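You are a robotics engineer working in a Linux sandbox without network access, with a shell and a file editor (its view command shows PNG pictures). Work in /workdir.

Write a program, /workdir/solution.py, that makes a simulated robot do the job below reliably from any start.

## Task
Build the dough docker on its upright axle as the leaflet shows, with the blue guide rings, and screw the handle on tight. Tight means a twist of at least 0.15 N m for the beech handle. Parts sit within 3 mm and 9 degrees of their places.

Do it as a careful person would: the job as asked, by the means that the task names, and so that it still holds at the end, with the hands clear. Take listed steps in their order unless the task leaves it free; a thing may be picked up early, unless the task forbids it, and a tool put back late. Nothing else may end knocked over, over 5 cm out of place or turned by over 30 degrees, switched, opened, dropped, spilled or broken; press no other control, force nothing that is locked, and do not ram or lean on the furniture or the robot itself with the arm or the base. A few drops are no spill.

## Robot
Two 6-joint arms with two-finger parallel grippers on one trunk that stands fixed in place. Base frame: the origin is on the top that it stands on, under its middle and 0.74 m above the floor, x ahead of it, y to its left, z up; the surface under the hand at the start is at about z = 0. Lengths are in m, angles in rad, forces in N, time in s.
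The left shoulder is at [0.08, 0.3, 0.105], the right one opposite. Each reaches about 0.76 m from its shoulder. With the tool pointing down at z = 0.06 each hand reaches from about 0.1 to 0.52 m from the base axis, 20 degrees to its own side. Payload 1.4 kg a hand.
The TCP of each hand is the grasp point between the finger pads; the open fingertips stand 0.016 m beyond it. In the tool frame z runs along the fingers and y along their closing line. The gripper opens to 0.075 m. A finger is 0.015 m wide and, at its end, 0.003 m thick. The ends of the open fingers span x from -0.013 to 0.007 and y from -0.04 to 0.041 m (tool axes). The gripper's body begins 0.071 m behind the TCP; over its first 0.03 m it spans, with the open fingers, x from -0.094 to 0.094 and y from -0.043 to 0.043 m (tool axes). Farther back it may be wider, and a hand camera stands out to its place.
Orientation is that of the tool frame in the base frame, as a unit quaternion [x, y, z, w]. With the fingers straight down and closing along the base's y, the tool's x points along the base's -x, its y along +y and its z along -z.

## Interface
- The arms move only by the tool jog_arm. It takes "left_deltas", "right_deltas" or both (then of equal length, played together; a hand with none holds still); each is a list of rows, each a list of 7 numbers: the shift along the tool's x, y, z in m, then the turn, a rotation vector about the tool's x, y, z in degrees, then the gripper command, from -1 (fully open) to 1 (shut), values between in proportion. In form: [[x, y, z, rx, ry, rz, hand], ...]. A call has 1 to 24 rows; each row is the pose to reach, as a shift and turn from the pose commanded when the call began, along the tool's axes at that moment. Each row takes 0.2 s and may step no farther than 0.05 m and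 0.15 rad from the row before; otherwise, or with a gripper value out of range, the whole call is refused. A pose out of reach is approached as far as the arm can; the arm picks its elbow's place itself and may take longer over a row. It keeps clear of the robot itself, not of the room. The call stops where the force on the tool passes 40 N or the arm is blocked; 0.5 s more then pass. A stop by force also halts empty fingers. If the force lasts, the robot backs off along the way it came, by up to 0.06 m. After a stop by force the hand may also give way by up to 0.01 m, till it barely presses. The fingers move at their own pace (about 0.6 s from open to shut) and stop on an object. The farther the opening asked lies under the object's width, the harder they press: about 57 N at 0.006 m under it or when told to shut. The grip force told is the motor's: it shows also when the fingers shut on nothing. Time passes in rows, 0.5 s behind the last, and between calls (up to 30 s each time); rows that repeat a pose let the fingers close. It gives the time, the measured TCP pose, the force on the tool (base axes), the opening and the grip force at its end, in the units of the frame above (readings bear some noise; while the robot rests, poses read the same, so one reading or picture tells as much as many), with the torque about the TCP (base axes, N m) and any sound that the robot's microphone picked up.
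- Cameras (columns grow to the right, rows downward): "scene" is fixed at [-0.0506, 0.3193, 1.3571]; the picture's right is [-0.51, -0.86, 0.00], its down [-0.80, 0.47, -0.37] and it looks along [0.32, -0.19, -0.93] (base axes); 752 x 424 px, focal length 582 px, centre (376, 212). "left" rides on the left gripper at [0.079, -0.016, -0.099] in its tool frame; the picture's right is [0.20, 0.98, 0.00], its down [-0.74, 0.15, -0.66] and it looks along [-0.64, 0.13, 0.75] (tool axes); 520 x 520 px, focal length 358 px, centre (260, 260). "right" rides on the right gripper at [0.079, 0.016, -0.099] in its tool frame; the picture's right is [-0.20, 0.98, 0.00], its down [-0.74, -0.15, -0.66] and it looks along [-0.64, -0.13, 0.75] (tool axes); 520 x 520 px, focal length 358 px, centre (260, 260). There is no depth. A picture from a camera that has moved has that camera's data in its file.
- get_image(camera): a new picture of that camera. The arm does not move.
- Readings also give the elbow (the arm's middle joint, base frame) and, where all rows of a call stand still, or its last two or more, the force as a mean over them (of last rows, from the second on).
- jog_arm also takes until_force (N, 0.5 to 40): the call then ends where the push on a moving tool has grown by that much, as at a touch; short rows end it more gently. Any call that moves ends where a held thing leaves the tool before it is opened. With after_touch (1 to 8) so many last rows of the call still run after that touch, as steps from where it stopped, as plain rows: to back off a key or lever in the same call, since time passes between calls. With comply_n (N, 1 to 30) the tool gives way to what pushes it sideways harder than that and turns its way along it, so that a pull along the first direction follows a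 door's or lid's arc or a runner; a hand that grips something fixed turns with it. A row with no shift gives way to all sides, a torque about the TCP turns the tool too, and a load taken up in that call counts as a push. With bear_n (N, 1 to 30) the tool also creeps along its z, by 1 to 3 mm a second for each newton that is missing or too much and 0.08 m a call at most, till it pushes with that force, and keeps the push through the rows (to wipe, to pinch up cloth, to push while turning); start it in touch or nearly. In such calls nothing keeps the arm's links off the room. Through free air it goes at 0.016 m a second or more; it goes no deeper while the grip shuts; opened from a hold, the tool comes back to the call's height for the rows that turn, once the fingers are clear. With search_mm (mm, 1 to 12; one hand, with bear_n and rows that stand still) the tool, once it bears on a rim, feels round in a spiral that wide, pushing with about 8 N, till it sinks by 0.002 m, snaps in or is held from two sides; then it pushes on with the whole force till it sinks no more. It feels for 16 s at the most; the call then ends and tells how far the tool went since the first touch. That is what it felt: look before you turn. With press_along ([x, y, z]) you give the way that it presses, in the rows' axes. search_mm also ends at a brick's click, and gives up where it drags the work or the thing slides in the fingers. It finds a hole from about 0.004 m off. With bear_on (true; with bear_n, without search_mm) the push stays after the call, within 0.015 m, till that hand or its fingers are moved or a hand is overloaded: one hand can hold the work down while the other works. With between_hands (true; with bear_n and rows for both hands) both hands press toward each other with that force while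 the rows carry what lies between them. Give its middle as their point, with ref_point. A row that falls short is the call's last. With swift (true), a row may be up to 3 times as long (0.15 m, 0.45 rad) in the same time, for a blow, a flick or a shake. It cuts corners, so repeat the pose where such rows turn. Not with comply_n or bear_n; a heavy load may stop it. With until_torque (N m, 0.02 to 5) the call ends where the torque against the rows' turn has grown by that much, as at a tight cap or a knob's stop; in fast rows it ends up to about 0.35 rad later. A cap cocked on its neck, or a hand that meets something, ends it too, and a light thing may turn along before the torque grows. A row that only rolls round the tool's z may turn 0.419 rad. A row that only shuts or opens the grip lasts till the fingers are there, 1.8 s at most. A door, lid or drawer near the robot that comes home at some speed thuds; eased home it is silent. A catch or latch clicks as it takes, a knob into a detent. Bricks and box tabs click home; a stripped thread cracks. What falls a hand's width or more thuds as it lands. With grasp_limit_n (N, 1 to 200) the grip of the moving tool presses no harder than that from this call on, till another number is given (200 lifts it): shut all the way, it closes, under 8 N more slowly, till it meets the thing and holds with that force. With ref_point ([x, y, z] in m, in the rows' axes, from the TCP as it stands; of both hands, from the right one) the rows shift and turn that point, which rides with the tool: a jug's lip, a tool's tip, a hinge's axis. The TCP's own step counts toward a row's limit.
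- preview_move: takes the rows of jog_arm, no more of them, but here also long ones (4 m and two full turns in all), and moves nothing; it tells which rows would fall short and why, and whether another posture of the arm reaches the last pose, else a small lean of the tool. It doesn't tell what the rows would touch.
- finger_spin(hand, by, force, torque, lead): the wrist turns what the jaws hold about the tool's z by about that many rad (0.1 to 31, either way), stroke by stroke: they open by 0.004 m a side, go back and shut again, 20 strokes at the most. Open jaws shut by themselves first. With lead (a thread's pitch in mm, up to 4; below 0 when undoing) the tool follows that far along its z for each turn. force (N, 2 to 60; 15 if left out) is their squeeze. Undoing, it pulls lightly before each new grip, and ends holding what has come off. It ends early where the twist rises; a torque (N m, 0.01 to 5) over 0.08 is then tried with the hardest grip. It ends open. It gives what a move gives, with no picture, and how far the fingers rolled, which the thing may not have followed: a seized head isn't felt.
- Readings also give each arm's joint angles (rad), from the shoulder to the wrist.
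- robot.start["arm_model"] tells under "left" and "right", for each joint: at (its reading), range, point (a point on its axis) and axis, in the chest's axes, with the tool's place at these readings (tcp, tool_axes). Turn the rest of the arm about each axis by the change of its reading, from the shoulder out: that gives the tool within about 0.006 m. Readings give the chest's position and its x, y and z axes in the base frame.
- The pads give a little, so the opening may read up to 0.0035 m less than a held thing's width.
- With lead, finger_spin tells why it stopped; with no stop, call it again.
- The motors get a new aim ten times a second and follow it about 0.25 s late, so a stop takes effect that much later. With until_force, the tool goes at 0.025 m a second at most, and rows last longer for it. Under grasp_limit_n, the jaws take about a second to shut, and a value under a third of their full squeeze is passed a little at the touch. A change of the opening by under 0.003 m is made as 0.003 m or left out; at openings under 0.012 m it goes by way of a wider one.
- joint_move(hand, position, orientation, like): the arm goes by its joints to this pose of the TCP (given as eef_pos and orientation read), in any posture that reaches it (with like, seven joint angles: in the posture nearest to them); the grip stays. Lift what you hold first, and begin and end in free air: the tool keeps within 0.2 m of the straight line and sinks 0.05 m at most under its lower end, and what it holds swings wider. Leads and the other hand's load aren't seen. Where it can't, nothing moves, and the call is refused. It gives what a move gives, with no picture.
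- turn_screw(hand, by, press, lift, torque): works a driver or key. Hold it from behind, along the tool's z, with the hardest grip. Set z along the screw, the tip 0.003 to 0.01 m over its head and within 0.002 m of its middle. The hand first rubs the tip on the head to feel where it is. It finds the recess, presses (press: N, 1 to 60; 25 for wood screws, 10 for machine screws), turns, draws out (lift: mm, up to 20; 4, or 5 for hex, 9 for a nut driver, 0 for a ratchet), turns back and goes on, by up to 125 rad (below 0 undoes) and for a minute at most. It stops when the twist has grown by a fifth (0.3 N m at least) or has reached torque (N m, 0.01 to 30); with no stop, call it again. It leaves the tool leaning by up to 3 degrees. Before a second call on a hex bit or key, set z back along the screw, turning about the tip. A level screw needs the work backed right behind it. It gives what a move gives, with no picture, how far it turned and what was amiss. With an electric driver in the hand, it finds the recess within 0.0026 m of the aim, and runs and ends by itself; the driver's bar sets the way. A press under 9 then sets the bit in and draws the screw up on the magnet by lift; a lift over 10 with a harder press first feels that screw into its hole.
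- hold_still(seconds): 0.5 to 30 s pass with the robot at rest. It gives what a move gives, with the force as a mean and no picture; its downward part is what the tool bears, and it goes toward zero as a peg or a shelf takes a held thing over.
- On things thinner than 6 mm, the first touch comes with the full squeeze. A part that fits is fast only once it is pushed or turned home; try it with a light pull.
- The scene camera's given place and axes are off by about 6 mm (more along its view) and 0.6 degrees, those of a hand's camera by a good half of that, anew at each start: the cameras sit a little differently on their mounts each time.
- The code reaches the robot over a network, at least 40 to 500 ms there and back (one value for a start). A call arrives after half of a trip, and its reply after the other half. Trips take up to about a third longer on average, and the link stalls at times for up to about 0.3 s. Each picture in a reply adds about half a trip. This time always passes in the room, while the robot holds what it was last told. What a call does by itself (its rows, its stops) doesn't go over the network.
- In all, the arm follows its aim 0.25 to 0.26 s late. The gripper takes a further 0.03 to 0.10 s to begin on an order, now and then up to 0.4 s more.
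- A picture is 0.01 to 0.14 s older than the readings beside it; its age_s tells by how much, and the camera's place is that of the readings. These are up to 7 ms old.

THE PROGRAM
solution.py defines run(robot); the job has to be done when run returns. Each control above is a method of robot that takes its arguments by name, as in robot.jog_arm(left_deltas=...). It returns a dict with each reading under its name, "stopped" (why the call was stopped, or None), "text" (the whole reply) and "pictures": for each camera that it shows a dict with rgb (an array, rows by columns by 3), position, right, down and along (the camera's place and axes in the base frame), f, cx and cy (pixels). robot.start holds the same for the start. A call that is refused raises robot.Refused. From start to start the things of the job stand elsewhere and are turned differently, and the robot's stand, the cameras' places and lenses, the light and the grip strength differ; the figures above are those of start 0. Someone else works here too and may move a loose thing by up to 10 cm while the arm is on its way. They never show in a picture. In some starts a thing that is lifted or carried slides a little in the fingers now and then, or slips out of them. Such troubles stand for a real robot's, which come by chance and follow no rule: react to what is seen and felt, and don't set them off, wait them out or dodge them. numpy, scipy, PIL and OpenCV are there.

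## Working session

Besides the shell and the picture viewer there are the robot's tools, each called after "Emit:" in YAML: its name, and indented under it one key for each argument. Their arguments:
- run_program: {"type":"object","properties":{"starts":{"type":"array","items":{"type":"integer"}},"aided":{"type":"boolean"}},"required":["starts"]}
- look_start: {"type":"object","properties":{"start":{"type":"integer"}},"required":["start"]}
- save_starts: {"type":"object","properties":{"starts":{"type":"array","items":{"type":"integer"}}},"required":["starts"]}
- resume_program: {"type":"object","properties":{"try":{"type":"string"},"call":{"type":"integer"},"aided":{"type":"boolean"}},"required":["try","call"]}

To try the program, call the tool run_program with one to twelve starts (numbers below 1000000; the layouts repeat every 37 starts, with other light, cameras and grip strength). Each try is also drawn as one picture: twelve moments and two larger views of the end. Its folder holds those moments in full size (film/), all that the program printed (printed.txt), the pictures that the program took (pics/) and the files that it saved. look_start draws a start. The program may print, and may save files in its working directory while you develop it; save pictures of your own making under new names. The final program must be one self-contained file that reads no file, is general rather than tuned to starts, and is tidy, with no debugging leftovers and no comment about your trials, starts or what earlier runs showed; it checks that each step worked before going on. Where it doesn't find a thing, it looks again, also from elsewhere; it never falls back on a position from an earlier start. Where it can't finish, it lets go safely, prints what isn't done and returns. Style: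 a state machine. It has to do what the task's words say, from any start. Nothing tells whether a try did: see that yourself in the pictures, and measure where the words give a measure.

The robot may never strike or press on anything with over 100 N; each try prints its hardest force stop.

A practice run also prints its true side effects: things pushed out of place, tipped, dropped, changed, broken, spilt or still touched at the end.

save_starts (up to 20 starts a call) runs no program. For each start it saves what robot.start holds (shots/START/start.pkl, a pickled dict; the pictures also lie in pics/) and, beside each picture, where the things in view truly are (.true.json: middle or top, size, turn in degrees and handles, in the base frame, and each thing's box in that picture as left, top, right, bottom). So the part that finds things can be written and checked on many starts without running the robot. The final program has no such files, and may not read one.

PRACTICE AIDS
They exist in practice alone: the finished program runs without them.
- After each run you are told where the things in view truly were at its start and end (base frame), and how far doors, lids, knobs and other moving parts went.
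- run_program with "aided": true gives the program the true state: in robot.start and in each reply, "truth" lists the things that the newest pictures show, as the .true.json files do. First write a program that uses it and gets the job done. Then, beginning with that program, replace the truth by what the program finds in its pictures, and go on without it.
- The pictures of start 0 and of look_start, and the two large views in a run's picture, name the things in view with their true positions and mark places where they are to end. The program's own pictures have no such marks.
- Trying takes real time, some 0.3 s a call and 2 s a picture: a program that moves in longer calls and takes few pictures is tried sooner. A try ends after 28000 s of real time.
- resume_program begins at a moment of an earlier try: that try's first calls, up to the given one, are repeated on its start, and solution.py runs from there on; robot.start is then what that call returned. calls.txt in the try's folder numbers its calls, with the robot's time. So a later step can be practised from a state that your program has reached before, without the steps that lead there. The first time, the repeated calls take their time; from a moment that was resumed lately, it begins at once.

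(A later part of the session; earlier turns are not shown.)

View /workdir/runs/019_start116/film.png

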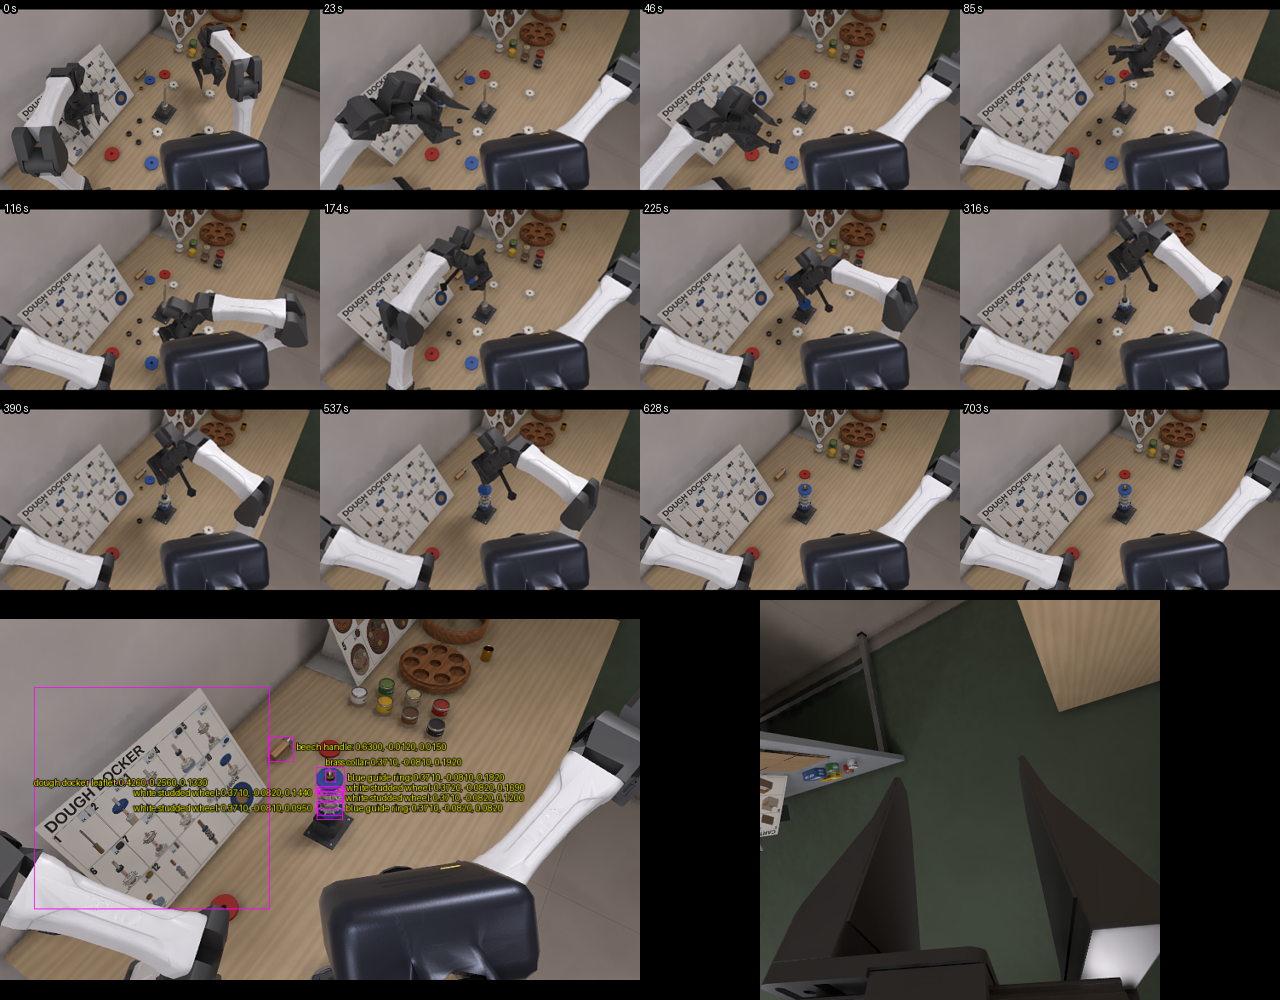

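```bash
cd /workdir/dev/src; cat 1_base.py 2_vision.py
```

```text
"""Builds the dough docker on its upright axle and screws its handle on.

The hand cameras find the parts and, from the same pictures, calibrate the arms. The wrists
cannot point straight down as high as the axle's tip, so each part is gripped with a leaning
hand, and the handle is turned in strokes that swing the whole hand round the axle.
Poses are pairs (position, rotation matrix) in the base frame; lengths are in metres.
"""
from collections import namedtuple
from contextlib import suppress
from enum import Enum, auto

import cv2
import numpy as np
from scipy.ndimage import distance_transform_edt, map_coordinates
from scipy.optimize import least_squares
from scipy.sparse.csgraph import dijkstra
from scipy.spatial.transform import Rotation

UP = np.array([0.0, 0.0, 1.0])
DEG = np.pi / 180

# span is the width to grip, radius that of the outline which is measured in pictures, and
# feature the mix of red, green and blue in which the part stands out from its surroundings.
Disc = namedtuple("Disc", "span radius height colour feature")
DISCS = {
    "blue ring": Disc(0.056, 0.0278, 0.011, "blue", (-1, 0, 1)),
    "red ring": Disc(0.060, 0.0298, 0.011, "red", (1, -1.3, 0)),
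    "wheel": Disc(0.054, 0.02065, 0.014, "white", (-0.3, 0, 1.3)),
    "spacer": Disc(0.024, 0.01195, 0.011, "dark", (-1, -0.3, 0)),
    "collar": Disc(0.021, 0.0105, 0.010, "brass", (0.7, 0.5, -1.9)),
}
STACK = ["blue ring", "wheel", "spacer", "wheel", "spacer", "wheel", "spacer", "wheel", "blue ring", "collar"]
BORE = 0.0056
SEAT_Z, SHOULDER_Z, TIP_Z = 0.077, 0.198, 0.211
SHAFT_RADIUS, TIP_RADIUS = 0.005, 0.004
HANDLE_LENGTH, HANDLE_RADIUS, HANDLE_FLATS, FERRULE_LENGTH = 0.072, 0.015, 0.026, 0.012
LEAFLET_WIDTH, LEAFLET_HEIGHT, LEAFLET_SLOPE = 0.42, 0.265, 0.364
OPENING = 0.075


class Trouble(Exception):
    """A step cannot be done."""


class Stopped(Trouble):
    """An arm has not got to where it was sent."""


class NoWay(Trouble):
    """There is no free path for an arm."""


def rot(vector):
    return Rotation.from_rotvec(vector).as_matrix()


def rotvec(matrix):
    return Rotation.from_matrix(matrix).as_rotvec()


def norm(vector):
    return np.linalg.norm(vector, axis=-1)


def unit(vector):
    return vector / np.maximum(norm(vector), 1e-12)[..., None]


def wrap(angle):
    return (angle + np.pi) % (2 * np.pi) - np.pi


def heading(yaw):
    return np.stack([np.cos(yaw), np.sin(yaw), np.zeros_like(yaw)], -1)


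def azimuth(vector):
    return np.arctan2(vector[..., 1], vector[..., 0])


def circle(radius, z=0.0, count=12):
    return radius * heading(np.linspace(0, 2 * np.pi, count, endpoint=False)) + z * UP


def grid(*axes):
    return np.stack(np.meshgrid(*axes, indexing="ij"), -1).reshape(-1, len(axes))


def apply(matrix, vector):
    return np.einsum("...ij,...j->...i", matrix, vector)


def leaning(yaw, lean):
    """The tool pointing down, leant towards the heading yaw, with its closing line level."""
    yaw, lean = np.broadcast_arrays(yaw, lean)
    return Rotation.from_euler("ZY", np.stack([yaw, -lean], -1)).as_matrix() @ np.diag([-1.0, 1.0, -1.0])


def turn_onto(start, end):
    """The least rotation that takes one unit vector to another."""
    axis = np.cross(start, end)
    return rot(unit(axis) * np.arctan2(norm(axis), start @ end))


# ---------------------------------------------------------------- pictures

def ramp(value, zero, one):
    return np.clip((value - zero) / (one - zero), 0, 1)


class View:
    """One picture, with the calibrated place of its camera and a mask of what the robot hides."""

    def __init__(self, picture, camera):
        self.camera = camera
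        self.rgb = picture["rgb"]
        self.f, self.centre = picture["f"], np.array([picture["cx"], picture["cy"]])
        axes = np.array([picture["right"], picture["down"], picture["along"]]).T
        self.reading = camera.reading(np.array(picture["position"]), rot(rotvec(axes)))
        self.size = np.array(self.rgb.shape[1::-1])
        self.hidden = np.zeros(self.rgb.shape[:2], np.uint8)
        self.sightings = []
        self.update()

    def update(self):
        position, axes = self.camera.place(self.reading[None], self.camera.errors)
        self.position, self.axes = position[0], axes[0]

    def project(self, points):
        local = (points - self.position) @ self.axes
        return local[..., :2] / np.maximum(local[..., 2:], 1e-3) * self.f + self.centre

    def ray(self, pixel):
        flat = (pixel - self.centre) / self.f
        return unit(np.concatenate([flat, np.ones_like(flat[..., :1])], -1)) @ self.axes.T

    def at_height(self, pixel, z):
        ray = self.ray(pixel)
        return self.position + ray * (z - self.position[2]) / np.minimum(ray[..., 2:], -1e-3)

    def pixels(self, points):
        """Rows and columns of the points, and whether each lies in the free part of the picture."""
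        pixel = self.project(points)
        index = np.clip(pixel, 0, self.size - 1).astype(int)
        where = index[..., 1], index[..., 0]
        return where, (pixel > 2).all(-1) & (pixel < self.size - 2).all(-1) & (self.hidden[where] == 0)

    def hide_spheres(self, centres, radii):
        depth = (centres - self.position) @ self.axes[:, 2]
        for pixel, z, radius in zip(self.project(centres), depth, radii):
            if z > 1.5 * radius:
                cv2.circle(self.hidden, np.round(pixel).astype(int).tolist(), int(self.f * radius / z), 1, -1)

    def classify(self):
        """Rates each pixel for each colour, measured against the wood of the table top."""
        logs = np.log(cv2.GaussianBlur(self.rgb.astype(np.float32), (0, 0), 0.6) + 4)
        red, green, blue = logs.transpose(2, 0, 1)
        tones = np.stack([logs.mean(2), red - blue, green - (red + blue) / 2], -1)
        where, free = self.pixels(grid(np.arange(0.1, 0.55, 0.01), np.arange(-0.4, 0.7, 0.01), [0.0]))
        wood = tones[where][free]
        wood = wood[(wood[:, 1] > 0.22) & (wood[:, 1] < 0.7)]
        if len(wood) > 150 or (self.camera.wood is None and len(wood)):
            self.camera.wood = np.median(wood, 0)
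        if self.camera.wood is None:
            self.camera.wood = np.median(tones, (0, 1))
        light, warm, lime = (tones - self.camera.wood).transpose(2, 0, 1)
        grey = ramp(warm, -0.08, -0.18) * ramp(warm, -0.75, -0.6)
        colours = {
            "table": ramp(abs(warm), 0.16, 0.09) * ramp(abs(lime), 0.09, 0.05) * ramp(light, -0.8, -0.55),
            "blue": ramp(warm, -0.55, -0.85),
            "red": ramp(lime, -0.18, -0.36),
            "white": grey * ramp(light, -0.02, 0.16),
            "grey": grey,
            "dark": ramp(light, -0.3, -0.6) * ramp(warm, 0.1, -0.05) * ramp(warm, -0.8, -0.6),
            "brass": ramp(warm + 2 * lime, 0.3, 0.6) * ramp(lime, -0.02, 0.04),
            "beech": ramp(warm, 0.05, 0.13) * ramp(warm, 0.6, 0.45) * ramp(abs(lime), 0.14, 0.08),
        }
        self.colours = {name: (255 * value).astype(np.uint8) for name, value in colours.items()}

    def tones(self):
        """Lightness and warmth, in which steel and beech stand out from the table."""
        return np.log(self.rgb.astype(np.float32) + 4) @ np.float32([[15, 15, 15], [90, 0, -90]]).T

    def steepness(self, points):
        return np.clip(-unit(points - self.position)[..., 2], 0, 1)

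    def share(self, colour, points):
        """The mean rating for a colour over the visible points, and the share that is visible."""
        where, free = self.pixels(points)
        return (self.colours[colour][where] * free).sum(-1) / 255 / np.maximum(free.sum(-1), 1), free.mean(-1)


def profiles(image, pixels, normals, offsets):
    places = (pixels[:, None] + normals[:, None] * offsets[:, None] - 0.5).astype(np.float32)
    return cv2.remap(image, places[..., 0], places[..., 1], cv2.INTER_CUBIC, borderMode=cv2.BORDER_REPLICATE)


def find_edges(image, pixels, normals, reach):
    """Offset and strength of the best edge on each normal: a fall, or in colour pictures any change."""
    offsets = np.arange(-reach - 1, reach + 1.01, 0.5)
    values = profiles(image, pixels, normals, offsets)
    fall, offsets = values[:, :-2] - values[:, 2:], offsets[1:-1]
    if fall.ndim == 3:
        fall = norm(fall)
    best = np.clip(np.argmax(fall * np.exp(-0.5 * (offsets / reach) ** 2), 1), 1, len(offsets) - 2)
    before, peak, after = (fall[np.arange(len(best)), best + step] for step in (-1, 0, 1))
    shift = np.clip(0.5 * (before - after) / np.minimum(before - 2 * peak + after, -1e-6), -1, 1)
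    return offsets[best] + 0.5 * shift, peak


def outward(view, points, tangents, away):
    """Picture normals of a curve in space, signed like the directions 'away'."""
    pixels = view.project(points)
    along = unit(view.project(points + 1e-4 * tangents) - pixels)
    normals = np.stack([along[:, 1], -along[:, 0]], 1)
    return normals * np.sign((normals * (view.project(points + 1e-4 * away) - pixels)).sum(1))[:, None]


def silhouette(view, points, count=72):
    """Evenly spaced points on the outline of a convex body, with their outward picture normals."""
    pixels = view.project(points)
    hull = cv2.convexHull(pixels.astype(np.float32), returnPoints=False)[:, 0]
    hull = np.append(hull, hull[0])
    run = np.append(0, np.cumsum(norm(np.diff(pixels[hull], axis=0))))
    steps = np.linspace(0, run[-1], count, endpoint=False)
    points = np.stack([np.interp(steps, run, points[hull, i]) for i in range(3)], 1)
    return points, outward(view, points, unit(np.roll(points, -1, 0) - np.roll(points, 1, 0)), points - points.mean(0))


def disc_outline(view, kind, centre, axis):
    """The edges by which a disc is measured: a wheel's upper face and bore, otherwise the silhouette."""
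    disc, frame = DISCS[kind], turn_onto(UP, axis)
    if kind == "wheel":
        away = np.vstack([circle(1, count=60), -circle(1, count=24)]) @ frame.T
        radii = np.repeat([disc.radius, -BORE], [60, 24])[:, None]
        points = centre + away * radii + axis * disc.height / 2
        return points, outward(view, points, np.cross(axis, away), away)
    rims = [circle(disc.radius - inset, side * (disc.height / 2 - 0.001 + inset), 60)
            for side in (1, -1) for inset in (0, 0.001)]
    return silhouette(view, centre + np.vstack(rims) @ frame.T)


Fit = namedtuple("Fit", "centre axis quality")


def fit_outline(view, image, outline, centre, axis, moves, reaches=(4, 2.5, 1.5, 1.5)):
    """Moves a body till its outline lies on the picture's edges.

    Each row of moves is one standard deviation of a shift and a turn that the body may make.
    The quality is the share of the visible outline that ends on a clear edge.
    """
    amounts, start, start_axis = np.zeros(len(moves)), centre, axis
    for reach in reaches:
        points, normals = outline(centre, axis)
        free = view.pixels(points)[1]
        if free.mean() < 0.3:
            return Fit(centre, axis, 0.0)
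        points, normals = points[free], normals[free]
        pixels = view.project(points)
        offsets, strength = find_edges(image, pixels, normals, reach)
        moved = points + 1e-3 * (moves[:, None, :3] + np.cross(moves[:, None, 3:], points - centre))
        slopes = 1e3 * ((view.project(moved) - pixels) * normals).sum(-1).T
        weights = trust = np.clip(strength / max(np.median(strength), 3.0), 0, 1.2) ** 2
        for _ in range(5):
            weighted = slopes.T * weights
            step = np.linalg.solve(weighted @ slopes + np.eye(len(moves)), weighted @ offsets - amounts)
            misses = offsets - slopes @ step
            weights = trust / (1 + (misses / (0.3 * reach)) ** 2)
        amounts += step
        centre, axis = start + amounts @ moves[:, :3], rot(amounts @ moves[:, 3:]) @ start_axis
    return Fit(centre, axis, float(np.mean((abs(misses) < 0.8) & (strength > 5))))


# Where a point of known height is seen, how far off it looks and by what share that may be wrong.
Sighting = namedtuple("Sighting", "view kind z pixel distance vagueness")


def sight_discs(view):
    """Finds the discs that lie flat on the table."""
    found = []
    for kind, disc in DISCS.items():
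        mask = ((view.colours[disc.colour] > 110) & (view.hidden == 0)).astype(np.uint8)
        mask = cv2.morphologyEx(mask, cv2.MORPH_CLOSE, np.ones((3, 3), np.uint8))
        for blob in cv2.findContours(mask, cv2.RETR_EXTERNAL, cv2.CHAIN_APPROX_SIMPLE)[0]:
            if len(blob) < 5:
                continue
            moments = cv2.moments(cv2.convexHull(blob))
            if moments["m00"] < 8:
                continue
            pixel = np.array([moments["m10"], moments["m01"]]) / moments["m00"] + 0.5
            sighting = sight_disc(view, kind, pixel, moments["m00"])
            if sighting and all(norm(sighting.pixel - other.pixel) > 3 for other in found):
                found.append(sighting)
    return found


def sight_disc(view, kind, pixel, area):
    """Checks a blob for the size, outline and surroundings of a disc on the table."""
    disc = DISCS[kind]
    if view.ray(pixel)[2] > -0.25:
        return None
    centre = view.at_height(pixel, disc.height * (0.8 if kind == "wheel" else 0.5))
    centre[2] = disc.height / 2
    points = disc_outline(view, kind, centre, UP)[0]
    outline = view.project(points).astype(np.float32)
    if not 0.3 < area / cv2.contourArea(cv2.convexHull(outline)) < 2.6 or view.pixels(points)[1].mean() < 0.85:
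        return None
    distance, width = norm(centre - view.position), np.ptp(outline, axis=0).max()
    moves = np.hstack([np.diag([0.01, 0.01, 0.05 * distance]) @ turn_onto(UP, view.ray(pixel)).T, np.zeros((3, 3))])
    fit = fit_part(view, kind, centre, UP, moves, reaches=(2 + round(width / 10), 2 + round(width / 40), 1.5, 1.5))
    pixel, ranged = view.project(fit.centre), norm(fit.centre - view.position)
    around = view.share("table", centre * [1, 1, 0] + circle(disc.span / 2 + 0.012, count=24))[0]
    inside = view.share(disc.colour, fit.centre + circle(0.75 * disc.radius, 0.4 * disc.height))[0]
    bored = kind != "wheel" or view.share("white", fit.centre + circle(0.3 * BORE, disc.height / 2))[0] < 0.5
    if fit.quality > 0.6 and abs(np.log(ranged / distance)) < 0.16 and around > 0.45 and inside > 0.35 and bored:
        return Sighting(view, kind, disc.height / 2, pixel, ranged, 0.005 + 0.3 * ranged / view.f / disc.radius)
    return None


def handle_outline(view, centre, axis):
    """The edges by which the handle is measured from its side: the ferrule's band and the wood's flanks."""
    end = centre - axis * HANDLE_LENGTH / 2
    side = unit(np.cross(axis, end - view.position))
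    near = np.cross(axis, side)
    graze = np.arccos(HANDLE_RADIUS / ((view.position - end) @ near))
    arc = np.linspace(-0.8, 0.8, 20)[:, None] * graze
    rim = np.cos(arc) * near + np.sin(arc) * side
    flanks = np.repeat([np.cos(graze) * near + np.sin(graze) * side * sense for sense in (1, -1)], 22, 0)
    rises = np.tile(np.append(np.linspace(0.0015, 0.011, 14), np.linspace(0.015, 0.036, 8)), 2)[:, None]
    points = end + np.vstack([rim * HANDLE_RADIUS + axis * 0.0007, rim * HANDLE_RADIUS + axis * FERRULE_LENGTH,
                              flanks * np.where(rises < FERRULE_LENGTH, HANDLE_RADIUS, 0.0142) + axis * rises])
    tangents = np.vstack([np.cross(axis, rim)] * 2 + [np.tile(axis, (len(flanks), 1))])
    return points, outward(view, points, tangents, np.vstack([np.tile(axis, (2 * len(rim), 1)), flanks]))


def fit_part(view, kind, centre, axis, moves, **options):
    if kind == "handle":
        return fit_outline(view, view.tones(), lambda *pose: handle_outline(view, *pose), centre, axis, moves, **options)
    image = view.rgb @ np.float32(DISCS[kind].feature)
    return fit_outline(view, image, lambda *pose: disc_outline(view, kind, *pose), centre, axis, moves, **options)


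def axle_outline(view, tip, axis, length):
    """Both sides of the axle's upper end and the crown of its tip."""
    side = unit(np.cross(axis, tip - view.position))
    depths = np.append(np.linspace(0.002, 0.011, 8), np.linspace(0.016, max(length, 0.017), 24))
    away = np.repeat([side, -side], len(depths), 0)
    depths = np.tile(depths, 2)[:, None]
    points = tip - axis * depths + away * np.where(depths < TIP_Z - SHOULDER_Z, TIP_RADIUS, SHAFT_RADIUS)
    rims = np.vstack([circle(TIP_RADIUS - 0.001, 0, 24), circle(TIP_RADIUS, -0.001, 24), circle(TIP_RADIUS, -0.008, 24)])
    crown, normals = silhouette(view, tip + rims, 40)
    top = np.argsort(normals @ (view.project(tip - 0.001 * axis) - view.project(tip)))[:10]
    return np.vstack([points, crown[top]]), np.vstack([outward(view, points, axis, away), normals[top]])


def sight_tip(view, tip, length, reach):
    """Finds the axle's tip within a reach of where it is expected; length is how much of the axle is bare."""
    points, normals = axle_outline(view, tip, UP, length)
    if view.pixels(points)[1].mean() < 0.85 or view.steepness(tip) > 0.85:
        return None
    distance = norm(tip - view.position)
    image = view.tones()
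    across = unit(np.cross(UP, tip - view.position))
    along = unit(np.cross(tip - view.position, across))
    best = tip
    for direction, span, groups in ((across, reach, [slice(0, 32), slice(32, 64)]),
                                    (along, 0.6 * reach, [slice(0, 8), slice(32, 40), slice(64, 69), slice(69, 74)])):
        shifts = np.arange(-span, span, 0.4 * distance / view.f)[:, None] * direction
        pixels = view.project(points + (best - tip) + shifts[:, None]).reshape(-1, 2)
        values = profiles(image, pixels, np.tile(normals, (len(shifts), 1)), np.array([-1.0, 1.0]))
        change = np.tanh(norm(values[:, 0] - values[:, 1]) / 10).reshape(len(shifts), -1)
        best = best + shifts[np.prod([change[:, group].mean(1) for group in groups], 0).argmax()]
    moves = np.array([[*0.001 * across, 0, 0, 0], [*0.001 * along, 0, 0, 0], [*0.02 * (tip - view.position), 0, 0, 0],
                      [0, 0, 0, *0.02 * np.cross(UP, across)]])
    fit = fit_outline(view, image, lambda *pose: axle_outline(view, *pose, length), best, UP, moves, reaches=(2, 1.5, 1.5))
    view.dbg_fit = fit  #DBG
    return Sighting(view, "tip", TIP_Z, view.project(fit.centre), distance, 1.0) if fit.quality > 0.65 else None


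def match(views, template, places):
    """Rates places (x, y, yaw) on the table, from 0 to 1, by how well the views show a template's coloured points."""
    turns, rating = rot(places[:, 2:] * UP), np.ones(len(places))
    for colour, points in template:
        points = points @ turns.transpose(0, 2, 1) + places[:, None] * [1, 1, 0]
        shares, seen = np.transpose([view.share(colour, points) for view in views], (1, 0, 2))
        seen = seen * [view.steepness(points[:, 0]) ** 3 for view in views]
        rating *= 0.03 + (shares * seen).sum(0) / (seen.sum(0) + 0.05)
    return rating ** (1 / len(template))


def best_match(views, template, places, step):
    """The best of the places, refined on ever finer grids round it, and its rating."""
    best = places[np.argmax(match(views, template, places))]
    for scale in (0.5, 0.2, 0.08):
        places = best + grid(*[np.arange(-2, 3)] * 3) * step * scale
        ratings = match(views, template, places)
        best = places[ratings > ratings.max() - 0.003].mean(0)
    return best, ratings.max()


STAND = [("dark", np.vstack([circle(0.022, 0.05, 8), circle(0.026, 0.02, 8)])),
         ("dark", circle(0.036, 0.005, 8)),
         ("beech", circle(0.006, 0.058, 4)),
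         ("grey", circle(0.009, SEAT_Z - 0.002, 6)),
         ("table", circle(0.08, 0.0, 12))]
SQUARE = np.array([point for point in grid(*[np.linspace(-1, 1, 7)] * 2, [0.0]) if abs(point).max() == 1])
PLATE = [("grey", SQUARE * [0.038, 0.048, 0] + 0.004 * UP), ("table", SQUARE * [0.043, 0.053, 0] + 0.003 * UP)]
LEAFLET = [("white", grid([0.003], np.linspace(-0.2, 0.2, 11), [0.006])),
           ("table", grid([-0.008], np.linspace(-0.2, 0.2, 11), [0.0])),
           ("white", np.array([[LEAFLET_SLOPE * z, y, z] for y in (-0.2, 0.2) for z in (0.02, 0.05, 0.1, 0.2)])),
           ("table", grid([0.0, 0.008], [-0.223, 0.223], [0.0]))]
HANDLE = [("beech", grid([-0.015, -0.005, 0.005], [-0.008, 0, 0.008], [0.018])),
          ("beech", grid([0.015, 0.024, 0.032], [-0.008, 0, 0.008], [0.018])),
          ("grey", np.array([[-0.032, y, z] for y, z in [(0, 0.029), (-0.01, 0.025), (0.01, 0.025)]])),
          ("table", grid([-0.03, -0.01, 0.01, 0.03], [-0.022, 0.022], [0.015])),
          ("table", grid([-0.05, 0.05], [-0.007, 0.007], [0.015]))]
```

```bash
cd /workdir/dev/src; cat 3_arm.py 5_plan.py
```

```text
# ---------------------------------------------------------------- cameras and arms

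class SceneCamera:
    """The fixed camera; its errors are a small shift and turn."""

    spread = np.array([0.006] * 3 + [0.6 * DEG] * 3)

    def __init__(self):
        self.errors, self.wood, self.calibrated = np.zeros(6), None, False

    def reading(self, position, axes):
        return np.append(position, rotvec(axes))

    def place(self, readings, errors):
        return readings[:, :3] + errors[:3], rot(errors[3:]) @ rot(readings[:, 3:])


class Linkage:
    """An arm's kinematics in angles of its own: azimuth, three pitches, wrist swing and roll."""

    def __init__(self, model, chest):
        joints = [0, 1, 3, 4, 5, 6]
        points, axes = np.array(model["point"])[joints] + chest, unit(np.array(model["axis"])[joints])
        tcp, tool = np.array(model["tcp"]) + chest, rot(rotvec(np.array(model["tool_axes"]).T))
        wrist = points[5] + axes[5] * ((points[4] - points[5]) @ axes[5])
        self.base = points[0] * [1, 1, 0]
        self.shoulder = np.array([norm(points[1, :2] - self.base[:2]), points[1, 2]])
        self.lengths = norm(np.diff([points[1], points[2], points[3], wrist], axis=0))
        self.wrist = tool.T @ (wrist - tcp)
        angles = self.angles(tcp, tool)
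        side = np.cross(UP, heading(angles[0]))
        senses = np.sign((axes * [UP, side, side, side, heading(angles[0]), -tool[:, 2]]).sum(1))
        ranges = np.array(model["range"])[joints] - np.array(model["at"])[joints, None]
        self.low, self.high = np.sort(angles[:, None] + senses[:, None] * ranges).T

    def angles(self, position, rotation):
        """The angles for a pose, or NaN where it is too far."""
        wrist = position + rotation @ self.wrist - self.base
        turn = azimuth(wrist)
        local = np.swapaxes(rot(turn[..., None] * UP), -1, -2) @ rotation * [-1, 1, -1]
        pitch = np.pi + np.arctan2(local[..., 0, 2], local[..., 2, 2])
        swing, roll = -np.arcsin(np.clip(local[..., 1, 2], -1, 1)), np.arctan2(local[..., 1, 0], local[..., 1, 1])
        upper, fore, hand = self.lengths
        out = norm(wrist[..., :2]) - self.shoulder[0] - hand * np.sin(pitch)
        up = wrist[..., 2] - self.shoulder[1] - hand * np.cos(pitch)
        cosine = (out ** 2 + up ** 2 - upper ** 2 - fore ** 2) / (2 * upper * fore)
        elbow = np.arccos(np.where(abs(cosine) < 1, cosine, np.nan))
        lift = np.arctan2(out, up) - np.arctan2(fore * np.sin(elbow), upper + fore * np.cos(elbow))
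        return np.stack([turn, lift, elbow, pitch - lift - elbow, swing, roll], -1)

    def chain(self, angles):
        """The tool's pose, and the shoulder, elbow, forearm's end and wrist."""
        out, pitches = heading(angles[..., 0])[..., None, :], np.cumsum(angles[..., 1:4], -1)[..., None]
        links = self.lengths[:, None] * (out * np.sin(pitches) + UP * np.cos(pitches))
        shoulder = self.base + out * self.shoulder[0] + UP * self.shoulder[1]
        points = np.cumsum(np.concatenate([shoulder, links], -2), -2)
        euler = np.stack([pitches[..., 2, 0] - np.pi, angles[..., 4], angles[..., 5]], -1)
        rotation = rot(angles[..., :1] * UP) @ Rotation.from_euler("YXZ", euler).as_matrix() * [-1, 1, -1]
        return points[..., 3, :] - rotation @ self.wrist, rotation, points

    def margin(self, angles):
        """How far the angles are from the nearest joint limit, a stretched elbow or a wrist right over the foot."""
        room = np.minimum(angles - self.low, self.high - angles).min(-1)
        out = self.shoulder[0] + np.sin(np.cumsum(angles[..., 1:4], -1)) @ self.lengths
        return np.nan_to_num(np.minimum.reduce([room, angles[..., 2] - 0.3, (out - 0.04) / 0.2]), nan=-1.0)


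# Spheres (x, y, z, radius) in the tool frame; a finger's y counts from its inner face.
FINGER_SPHERES = np.array([[0.004, 0.001, 0.0135, 0.003], [-0.004, 0.001, 0.013, 0.0035], [-0.003, 0.0, 0.0, 0.008],
                           [-0.01, 0.0, -0.018, 0.014], [-0.013, 0.006, -0.043, 0.02], [-0.05, 0.012, -0.048, 0.017],
                           [-0.08, 0.02, -0.054, 0.014]])
HAND_SPHERES = np.array([[x, y, -0.082, 0.022] for x in (-0.012, -0.045, -0.078) for y in (-0.03, 0.0, 0.03)]
                        + [[-0.044, 0, -0.12, 0.034], [-0.044, 0, -0.16, 0.034], [0.01, 0, -0.12, 0.01],
                           [0.035, 0, -0.118, 0.01], [0.06, 0, -0.116, 0.012]])
FINGER_HULL = np.array([[-0.046, 0, -0.055], [-0.021, 0, -0.004], [-0.007, 0, 0.016], [0.007, 0, 0.016],
                        [0.007, 0.003, 0.016], [0.007, 0.025, -0.05], [0.007, 0.025, -0.066], [0.007, 0, -0.066]])
# The open fingertips as the left hand's camera sees them from its nominal mount.
FINGERTIP_OUTLINES = [np.array([[114.4, 235.8], [121.6, 228.9], [155.0, 190.4], [161.8, 191.5], [161.1, 217.8], [153.9, 259.4]]),
                      np.array([[342.2, 289.9], [346.8, 249.2], [356.4, 227.2], [363.4, 226.8], [392.8, 273.2]])]
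MOUNT = np.array([0.07893, -0.01638, -0.0996])
MOUNT_AXES = np.array([[0.204, 0.979, 0.0], [-0.7385, 0.1538, -0.6565], [-0.6427, 0.1339, 0.7543]]).T


class Arm:
    """One arm with its camera. All poses that go in or out are true ones, not the motors' readings."""

    # Errors: joint offsets, sag, play of the first joint, the foot's shift and tilt, the camera's mount.
    spread = np.array([1.0 * DEG] * 3 + [2.5 * DEG] * 3 + [2 * DEG] * 4 + [0.15 * DEG] + [0.008] * 3
                      + [0.5 * DEG] * 2 + [0.003] * 3 + [0.35 * DEG] * 3)

    def __init__(self, robot, side):
        self.robot, self.side = robot, side
        self.links = Linkage(robot.start["arm_model"][side], np.array(robot.start["chest position"]))
        self.base = self.links.base
        self.mirror = np.array([1.0, 1.0 if side == "left" else -1.0, 1.0])
        self.mount = MOUNT * self.mirror
        self.mount_axes = rot(rotvec(self.mirror[:, None] * MOUNT_AXES * self.mirror[[1, 0, 2]]))
        self.errors, self.wood, self.fingertips, self.calibrated = np.zeros(len(self.spread)), None, None, False
        self.offsets, self.play, self.read_angles = [], 0.0, None
        self.opening, self.load = OPENING, np.zeros((0, 4))
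        yaw = self.mirror[1] * 60 * DEG
        self.rest = self.links.angles(self.base + 0.2 * heading(yaw) + 0.33 * UP, leaning(yaw, 50 * DEG))
        self.take(robot.start)
        self.aim, self.trim, self.relaxing = self.read, np.zeros(6), False

    # -- what the arm and its camera really do

    def take(self, reply):
        self.read = np.array(reply[self.side + "_eef_pos"]), Rotation.from_quat(reply[self.side + "_orientation"]).as_matrix()
        self.force, self.moment = np.array(reply[self.side + "_force"]), np.array(reply[self.side + "_moment"])
        self.width = reply[self.side + "_grip_width"]
        angles = self.links.angles(*self.read)
        if self.read_angles is not None:
            self.play = float(np.clip(self.play + (angles[0] - self.read_angles[0]) / (0.3 * DEG), -1, 1))
        self.read_angles = angles

    def reading(self, position, axes):
        """The joint angles behind a picture's camera place, which reads a little off the TCP's."""
        rotation = axes @ self.mount_axes.T
        position = position - rotation @ self.mount
        self.offsets.append(position - self.read[0])
        return np.append(self.links.angles(position, rotation), self.play)

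    def bent(self, readings, errors):
        """The true tool poses for rows of read angles and play."""
        angles = readings[..., :6].copy()
        position, rotation, points = self.links.chain(angles)
        levers = (position + rotation @ [-0.04, 0, -0.1])[..., None, :] - points
        out = heading(angles[..., 0])[..., None, :]
        sag = np.concatenate([(levers * out).sum(-1)[..., :3], (levers * np.cross(UP, out)).sum(-1)[..., 3:]], -1)
        angles += errors[:6]
        angles[..., 1:5] += errors[6:10] * sag
        angles[..., 0] += errors[10] * readings[..., 6]
        position, rotation, _ = self.links.chain(angles)
        tilt = rot([*errors[14:16], 0])
        return (position - self.base) @ tilt.T + self.base + errors[11:14], tilt @ rotation

    def camera_in_tool(self, errors):
        return self.mount + errors[16:19], rot(errors[19:22]) @ self.mount_axes

    def place(self, readings, errors):
        position, rotation = self.bent(readings, errors)
        mount, axes = self.camera_in_tool(errors)
        return position + rotation @ mount, rotation @ axes

    def true(self, position, rotation, play=0.0):
        angles = self.links.angles(position + np.mean(self.offsets or [np.zeros(3)], 0), rotation)
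        return self.bent(np.concatenate([angles, np.full_like(angles[..., :1], play)], -1), self.errors)

    @property
    def pose(self):
        return self.true(*self.read, self.play)

    def as_read(self, position, rotation):
        """What the motors read at true poses; NaN where these are out of reach."""
        read = position, rotation
        for _ in range(2):
            reachable = np.isfinite(self.links.angles(*read)).all(-1)[..., None]
            usable = np.where(reachable, read[0], self.read[0]), np.where(reachable[..., None], read[1], self.read[1])
            true = self.true(*usable)
            read = usable[0] + position - true[0], rotation @ np.swapaxes(true[1], -1, -2) @ usable[1]
        return read

    def angles(self, position, rotation):
        return self.links.angles(*self.as_read(position, rotation))

    def spheres(self, angles, opening=None, load=None):
        """Centres and radii of spheres round the load, the fingers, the hand and the arm, in this order."""
        opening, load = opening or max(self.width, self.opening), self.load if load is None else load
        fingers = ((FINGER_SPHERES + [0, opening / 2, 0, 0])[:, None] * [[1, 1, 1, 1], [1, -1, 1, 1]]).reshape(-1, 4)
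        local = np.vstack([load, fingers, HAND_SPHERES, [*(1.1 * self.mount), 0.023]])
        position, rotation = self.bent(np.concatenate([angles, np.zeros_like(angles[..., :1])], -1), self.errors)
        hand = position[..., None, :] + local[:, :3] @ np.swapaxes(rotation, -1, -2)
        points = self.links.chain(angles)[2] + self.errors[11:14]
        shoulder, elbow, end, wrist = np.moveaxis(points, -2, 0)
        motor = wrist + 0.065 * np.cross(wrist - end, np.cross(UP, heading(angles[..., 0]))) / self.links.lengths[2]
        arm = [motor, wrist, end] + [end + (elbow - end) * t for t in (0.25, 0.5, 0.75, 1.0)]
        arm += [elbow + (shoulder - elbow) * t for t in (0.2, 0.4, 0.6, 0.8, 1.0)]
        radii = np.append(local[:, 3], [0.04, 0.04, 0.045, 0.035, 0.035, 0.04, 0.06, 0.05, 0.045, 0.045, 0.047, 0.048])
        return np.concatenate([hand, np.stack(arm, -2)], -2), radii

    def hide_fingers(self, view):
        position, rotation = self.bent(view.reading, self.errors)
        for side in (1, -1):
            hull = view.project(position + (FINGER_HULL + [0, self.width / 2, 0]) * [1, side, 1] @ rotation.T)
            cv2.fillConvexPoly(view.hidden, cv2.convexHull(np.round(hull).astype(np.int32)), 1)
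        view.hidden[405:] = 1
        view.hidden = cv2.dilate(view.hidden, np.ones((5, 5) if self.fingertips is not None else (41, 41), np.uint8))

    def find_fingertips(self, views):
        """Measures where the open fingertips stand in the pictures, which fixes the camera's mount."""
        image = np.percentile([view.rgb[..., 0] for view in views], 75, axis=0).astype(np.float32)
        image = image if self.side == "left" else image[:, ::-1].copy()
        found = []
        for outline, side in zip(FINGERTIP_OUTLINES, (-1, 1)):
            counts = (norm(np.diff(outline, axis=0)) / 2).astype(int)
            pixels = np.vstack([a + (b - a) * (np.arange(n)[:, None] + 0.5) / n for a, b, n in zip(outline, outline[1:], counts)])
            normals = np.repeat(unit(np.diff(outline, axis=0))[:, ::-1] * [1, -1], counts, 0)
            shifts = grid(np.arange(-26.0, 27), np.arange(-26.0, 27))
            inner, outer = ((pixels + shifts[:, None] + step * normals).astype(int) for step in (-2, 2))
            contrast = np.log((image[outer[..., 1], outer[..., 0]] + 5) / (image[inner[..., 1], inner[..., 0]] + 5))
            shift = shifts[np.tanh(3 * contrast).sum(1).argmax()]
            for reach in (3, 2, 2):
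                offsets, strength = find_edges(-image, pixels + shift, normals, reach)
                weighted = normals.T * np.clip(strength, 0.01, 20) / (1 + offsets ** 2)
                shift = shift + np.linalg.solve(weighted @ normals, weighted @ offsets)
            point = np.array([0.003, side * OPENING / 2, 0.012]) * self.mirror
            local = (point - self.mount) @ self.mount_axes
            found.append((point, local[:2] / local[2] + shift * self.mirror[[1, 0]] / views[0].f))
        self.fingertips = [np.array(column) for column in zip(*found)]

    # -- moving

    def send(self, poses, **options):
        """Plays poses, given as the motors read them, one a row."""
        grip = float(np.clip(1 - 2 * self.opening / OPENING, -1, 1))
        for first in range(0, len(poses), 24):
            batch, (position, rotation) = poses[first:first + 24], self.aim
            rows = [[*(rotation.T @ (p - position)).tolist(), *(rotvec(rotation.T @ r) / DEG).tolist(), grip] for p, r in batch]
            reply = self.robot.jog_arm(**{self.side + "_deltas": rows}, **options)
            self.take(reply)
            self.aim = batch[-1]
            if reply["stopped"]:
                self.aim, self.trim = self.read, np.zeros(6)
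                raise Stopped(f"the {self.side} arm was {reply['stopped']}")
            if norm(self.aim[0] - self.read[0]) > 0.04 and not self.relaxing:
                self.relax()
                raise Stopped(f"the {self.side} arm fell short")

    def relax(self):
        """Brings the aim back to where the arm is."""
        self.relaxing, self.trim = True, np.zeros(6)
        try:
            self.follow([self.read])
        finally:
            self.relaxing = False

    def follow(self, poses, step=0.03, turn=0.11):
        """Moves through read poses, by at most step and turn a row."""
        poses = [self.aim, *poses]
        costs = [max(norm(b[0] - a[0]) / step, norm(rotvec(b[1] @ a[1].T)) / turn, 1e-6) for a, b in zip(poses, poses[1:])]
        run, rows = np.append(0, np.cumsum(costs)), []
        for at in np.linspace(0, run[-1], int(np.ceil(run[-1])) + 1)[1:]:
            index = min(np.searchsorted(run, at), len(costs)) - 1
            (p, r), (next_p, next_r), part = poses[index], poses[index + 1], (at - run[index]) / costs[index]
            rows.append((p + (next_p - p) * part, rot(rotvec(next_r @ r.T) * part) @ r))
        self.send(rows)

    def move(self, *poses, **options):
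        """Moves in straight lines through true poses, keeping the trim against the joints' friction."""
        angles = np.array([self.angles(*pose) for pose in poses]) + self.trim
        if self.links.margin(angles).min() < -0.03:
            raise Trouble(f"the {self.side} arm cannot reach")
        self.follow(list(zip(*self.links.chain(angles)[:2])), **options)

    def miss(self, pose, point=np.zeros(3)):
        """How far a point that rides with the tool still is from where a pose would put it."""
        position, rotation = self.pose
        return pose[0] - position + (pose[1] - rotation) @ point

    def correct(self, pose, point=np.zeros(3)):
        """Trims the next moves by most of the present miss, mainly with the big joints."""
        positions, rotations, _ = self.links.chain(self.read_angles + np.vstack([np.zeros(6), np.eye(6) * 1e-4]))
        points = positions + rotations @ point
        slopes = np.hstack([points[1:] - points[0], 0.04 * rotvec(rotations[1:] @ rotations[0].T)]) / 1e-4
        miss = np.append(self.miss(pose, point), 0.04 * rotvec(pose[1] @ self.pose[1].T))
        step = np.linalg.solve(slopes @ slopes.T + np.diag([0.02, 0.02, 0.02, 0.06, 0.06, 0.06]) ** 2, slopes @ miss)
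        self.trim = np.clip(self.trim + 0.85 * step, -3 * DEG, 3 * DEG)

    def sink(self, pose, heights, point=np.zeros(3)):
        """Comes down over a pose in steps, so that friction stays the same while the misses are trimmed away."""
        for height in heights:
            stage = pose[0] + height * UP, pose[1]
            self.move(stage, step=0.012)
            miss = self.miss(stage, point)  #DBG
            self.correct(stage, point)
        dbg("   sink", height, (miss * 1e3).round(1))  #DBG

    def grip(self, opening, force=200):
        self.opening = opening
        self.send([self.aim] * 3, grasp_limit_n=force)


# ---------------------------------------------------------------- choosing grasps

# How a part sits in the hand: the middle of its lower face in the tool frame, and the lean that sets it upright.
Hold = namedtuple("Hold", "point lean")
# A grasp is a row (turn, lean, tilt). yaw is the hand's heading at the axle; without one, place is
# the (x, y, turn) to which the part must be moved first.
Plan = namedtuple("Plan", "cost arm thing grasp yaw place")

DISC_GRASPS = grid(np.arange(0, 360, 6), [-36, -24, -12, 0, 8, 15, 24, 30, 33, 36, 39, 42, 45], [0]) * DEG
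HANDLE_GRASPS = grid([0, 180], np.arange(-45, 46, 5), np.arange(-36, 37, 12)) * DEG
ABOVE = 0.05
NO_LOAD = np.zeros((0, 4))


def opening_for(thing):
    return min(thing.span + (0.03 if thing.kind == "handle" else 0.018), OPENING)


def grasp_pose(thing, grasp, centre=None):
    """The tool's pose with the part between the pads and the fingertips just clear of the table."""
    centre = thing.centre if centre is None else centre
    turn, lean, tilt = np.moveaxis(grasp, -1, 0)
    rotation = rot(tilt[..., None] * heading(thing.yaw + turn)) @ leaning(thing.yaw + turn, lean)
    handle = thing.kind == "handle"
    position = centre + handle * 0.008 * thing.axis - (not handle) * 0.0065 * np.sin(lean)[..., None] * rotation[..., 0]
    lowest = position[..., 2] + abs(rotation[..., 2, :]) @ [-0.0067, -opening_for(thing) / 2 - 0.003, -0.016]
    floor = centre[2] - thing.height / 2 + (0.003 if handle else 0.0013)
    return position + ((floor - lowest) / rotation[..., 2, 2])[..., None] * rotation[..., 2], rotation


def hold_of(thing, centre, axis, pose):
    """The hold on a part with a given middle and axis; the jaws centre it along their closing line."""
    position, rotation = pose
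    across, _, along = -axis @ rotation
    return Hold((centre - axis * thing.length / 2 - position) @ rotation * [1, 0, 1], np.arctan2(across, along))


def upright(hold):
    """The part's axis in the tool frame."""
    return -np.array([np.sin(hold.lean), 0, np.cos(hold.lean)])


def over(point, hold, yaw):
    """The tool's pose that holds a part upright with its lower face at a point."""
    rotation = leaning(yaw, hold.lean)
    return point - rotation @ hold.point, rotation


def shifted(pose, thing, places):
    """The tool's poses after it has moved a part to places (x, y, turn)."""
    turns = rot(places[..., 2:] * UP)
    return apply(turns, pose[0] - thing.centre * [1, 1, 0]) + places * [1, 1, 0], turns @ pose[1]


def raised(pose):
    return pose[0] + ABOVE * UP, pose[1]


class Planner:
    """Finds grasps by which a part can be taken from the table and set on the axle."""

    def __init__(self, world):
        self.world, self.yaws = world, {}
        self.arms, self.builders, self.blocked = [], [], []
        self.room = 0.002

    def plan(self, todo, working):
        """The next move towards mounting the first of the parts still to do, or None."""
        parts = [thing for thing in self.world.things
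                 if thing.present and thing.kind in todo and norm(thing.xy - self.world.stand) < 0.55]
        return next(filter(None, self.options(sorted(parts, key=lambda thing: not thing.sure), todo[0], working)), None)

    def options(self, parts, kind, working):
        """Yields plans, the most wanted first, and None for those that do not work out."""
        wanted = [thing for thing in parts if thing.kind == kind]
        self.room = 0.002
        for thing in parts:
            if thing.sure and self.shut_in(thing, parts):
                yield self.detour(thing)
        for self.room in (0.002, -0.004):
            for sure in (True, False):
                things = [thing for thing in wanted if thing.sure == sure]
                plans = [plan for arm in self.builders for thing in things if (plan := self.direct(arm, thing))]
                yield min(plans, key=lambda plan: plan.cost + (plan.arm is not working), default=None)
                yield from map(self.detour, things)
            for thing in wanted:
                for other in parts:
                    if other is not thing and norm(other.xy - thing.xy) < 0.1 and self.can_grip(thing, other):
                        yield self.detour(other)

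    def can_grip(self, thing, *but):
        return any(len(self.grasps(arm, thing, *but)[0]) for arm in self.arms)

    def shut_in(self, thing, parts):
        """Whether the finished stack would leave too little room to grip a part."""
        if norm(thing.xy - self.world.stand) > 0.13:
            return False
        seat, room = self.world.seat, self.room
        self.world.seat, self.room = SHOULDER_Z, 0.004
        found = self.can_grip(thing, *parts)
        self.world.seat, self.room = seat, room
        return not found

    def gaps(self, arm, pose, thing, *but):
        """The room round the open hand on its way down to poses at the table."""
        low, high = arm.angles(*pose), arm.angles(*raised(pose))
        gaps = np.min([self.world.clearance(arm, angles, but=(thing, "table", *but), opening=opening_for(thing), load=NO_LOAD)
                       for angles in (low, high)], 0)
        for other, angles in self.blocked:
            gaps[(other is arm) & (norm(low - angles) < 0.35)] = -1
        return gaps

    def axle_yaw(self, arm, kind, hold):
        """The heading nearest to the arm's own at which it can bring a part over the axle and down, or NaN."""
        key = arm.side, kind == "handle", round(hold.lean / DEG)
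        if key not in self.yaws:
            tip = np.append(self.world.stand, TIP_Z)
            yaws = azimuth(tip - arm.base) + np.array(sorted(range(-60, 61, 10), key=abs)) * DEG
            poses = [over(tip + height * UP, hold, yaws) for height in (ABOVE, 0, -0.015 if kind == "handle" else -0.075)]
            gaps = np.min([self.world.clearance(arm, arm.angles(*pose), but=("axle",), opening=OPENING, load=NO_LOAD)
                           for pose in poses], 0)
            self.yaws[key] = yaws[np.argmax(gaps > 0.012)] if gaps.max() > 0.012 else np.nan
        return self.yaws[key]

    def grasps(self, arm, thing, *but):
        """The grasps that have room, the best first, and their costs."""
        grasps = HANDLE_GRASPS if thing.kind == "handle" else DISC_GRASPS
        pose = grasp_pose(thing, grasps)
        gaps, angles = self.gaps(arm, pose, thing, *but), arm.angles(*pose)
        usual = -10 * DEG if thing.kind == "handle" else 33 * DEG
        costs = (-np.minimum(gaps, 0.014) / 0.003 - np.minimum(gaps, 0.004) / 0.001 + abs(grasps[:, 1] - usual) * 2.5
                 + abs(grasps[:, 2]) * 5 + abs(angles[:, 4]) - np.minimum(arm.links.margin(angles), 0.15) * 10)
        order = [index for index in np.argsort(costs) if gaps[index] > self.room]
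        return grasps[order], costs[order]

    def direct(self, arm, thing, *but):
        """The best plan to take a part straight to the axle, or None."""
        for grasp, cost in zip(*self.grasps(arm, thing, *but)):
            yaw = self.axle_yaw(arm, thing.kind, hold_of(thing, thing.centre, thing.axis, grasp_pose(thing, grasp)))
            if np.isfinite(yaw):
                return Plan(cost, arm, thing, grasp, yaw, None)
        return None

    def places(self, arm, thing, pose):
        """Free places (x, y, turn) where a part gripped in a pose can be laid, those handiest for building first."""
        base = self.builders[0].base
        cells = grid(np.arange(0.1, 0.6, 0.03), np.arange(-0.45, 0.75, 0.03), [thing.height / 2])
        room = self.world.distances(cells, but=(thing, "table")) - max(thing.span, thing.length) / 2
        costs = abs(norm(cells - base) - 0.33) / 0.05 + norm(cells - thing.centre) / 0.3 - np.minimum(room, 0.06) / 0.015
        near = (norm(cells - arm.base) < 0.58) & (norm(cells[:, :2] - self.world.stand) < 0.4)
        best = [index for index in np.argsort(costs) if room[index] > 0.018 and near[index]][:90]
        turns = np.arange(-180, 180, 20) * DEG
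        places = (cells[best, None] * [1, 1, 0] + turns[:, None] * UP).reshape(-1, 3)
        costs = np.repeat(costs[best], len(turns)) + 0.2 * abs(places[:, 2])
        if thing.kind == "handle":
            costs += 3 * np.maximum(abs(wrap(thing.yaw + places[:, 2] - azimuth(places - base))) - 1, 0)
        gaps = self.gaps(arm, shifted(pose, thing, places), thing) if best else costs
        return places[[index for index in np.argsort(costs) if gaps[index] > 0.01]]

    def detour(self, thing):
        """A plan to move a part to where it can be taken to the axle, or else at least nearer to that."""
        options = [(cost, arm, grasp) for arm in self.arms for grasp, cost in zip(*self.grasps(arm, thing))]
        options.sort(key=lambda option: option[0])
        fallback = None
        for cost, arm, grasp in options[::max(len(options) // 8, 1)]:
            for place in self.places(arm, thing, grasp_pose(thing, grasp))[:60:5]:
                fallback = fallback or Plan(cost, arm, thing, grasp, None, place)
                moved = Thing(thing.kind, place[:2], thing.yaw + place[2])
                if any(self.direct(builder, moved, thing) for builder in self.builders):
                    return Plan(cost, arm, thing, grasp, None, place)
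        return fallback

    def strokes(self, hold_point, middle, working):
        """The arm, lean, first heading and angle of the longest stroke that turns the handle by whole flats."""
        options = []
        for arm in sorted(self.builders, key=lambda arm: arm is not working):
            yaws = azimuth(middle - arm.base) + np.arange(90, -91, -5) * DEG
            for lean in np.arange(35, 101, 5) * DEG:
                poses = over(middle, Hold(hold_point, lean), yaws)
                angles = arm.angles(*poses)
                gaps, outside = (self.world.clearance(arm, at, but=("axle",), opening=0.06, load=NO_LOAD)
                                 for at in (angles, arm.angles(*raised(poses))))
                ease = np.minimum(np.minimum(gaps * 8, arm.links.margin(angles)), 0.3) - (lean < 44 * DEG) * 0.05
                for steps in (24, 12, 9):
                    for first in range(len(yaws) - steps):
                        span, entry = slice(first, first + steps + 1), outside[first + steps // 2]
                        if ease[span].min() > 0.1 and entry > 0.008 and abs(np.diff(angles[span], axis=0)).max() < 0.3:
                            rating = steps + ease[span].min() + 0.1 * ease[span].mean()
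                            options.append((rating, arm, lean, yaws[first], steps * 5 * DEG))
            if options and max(option[-1] for option in options) > 1:
                break
        if not options:
            raise Trouble("there is no room to turn the handle")
        return max(options, key=lambda option: option[0])[1:]
```

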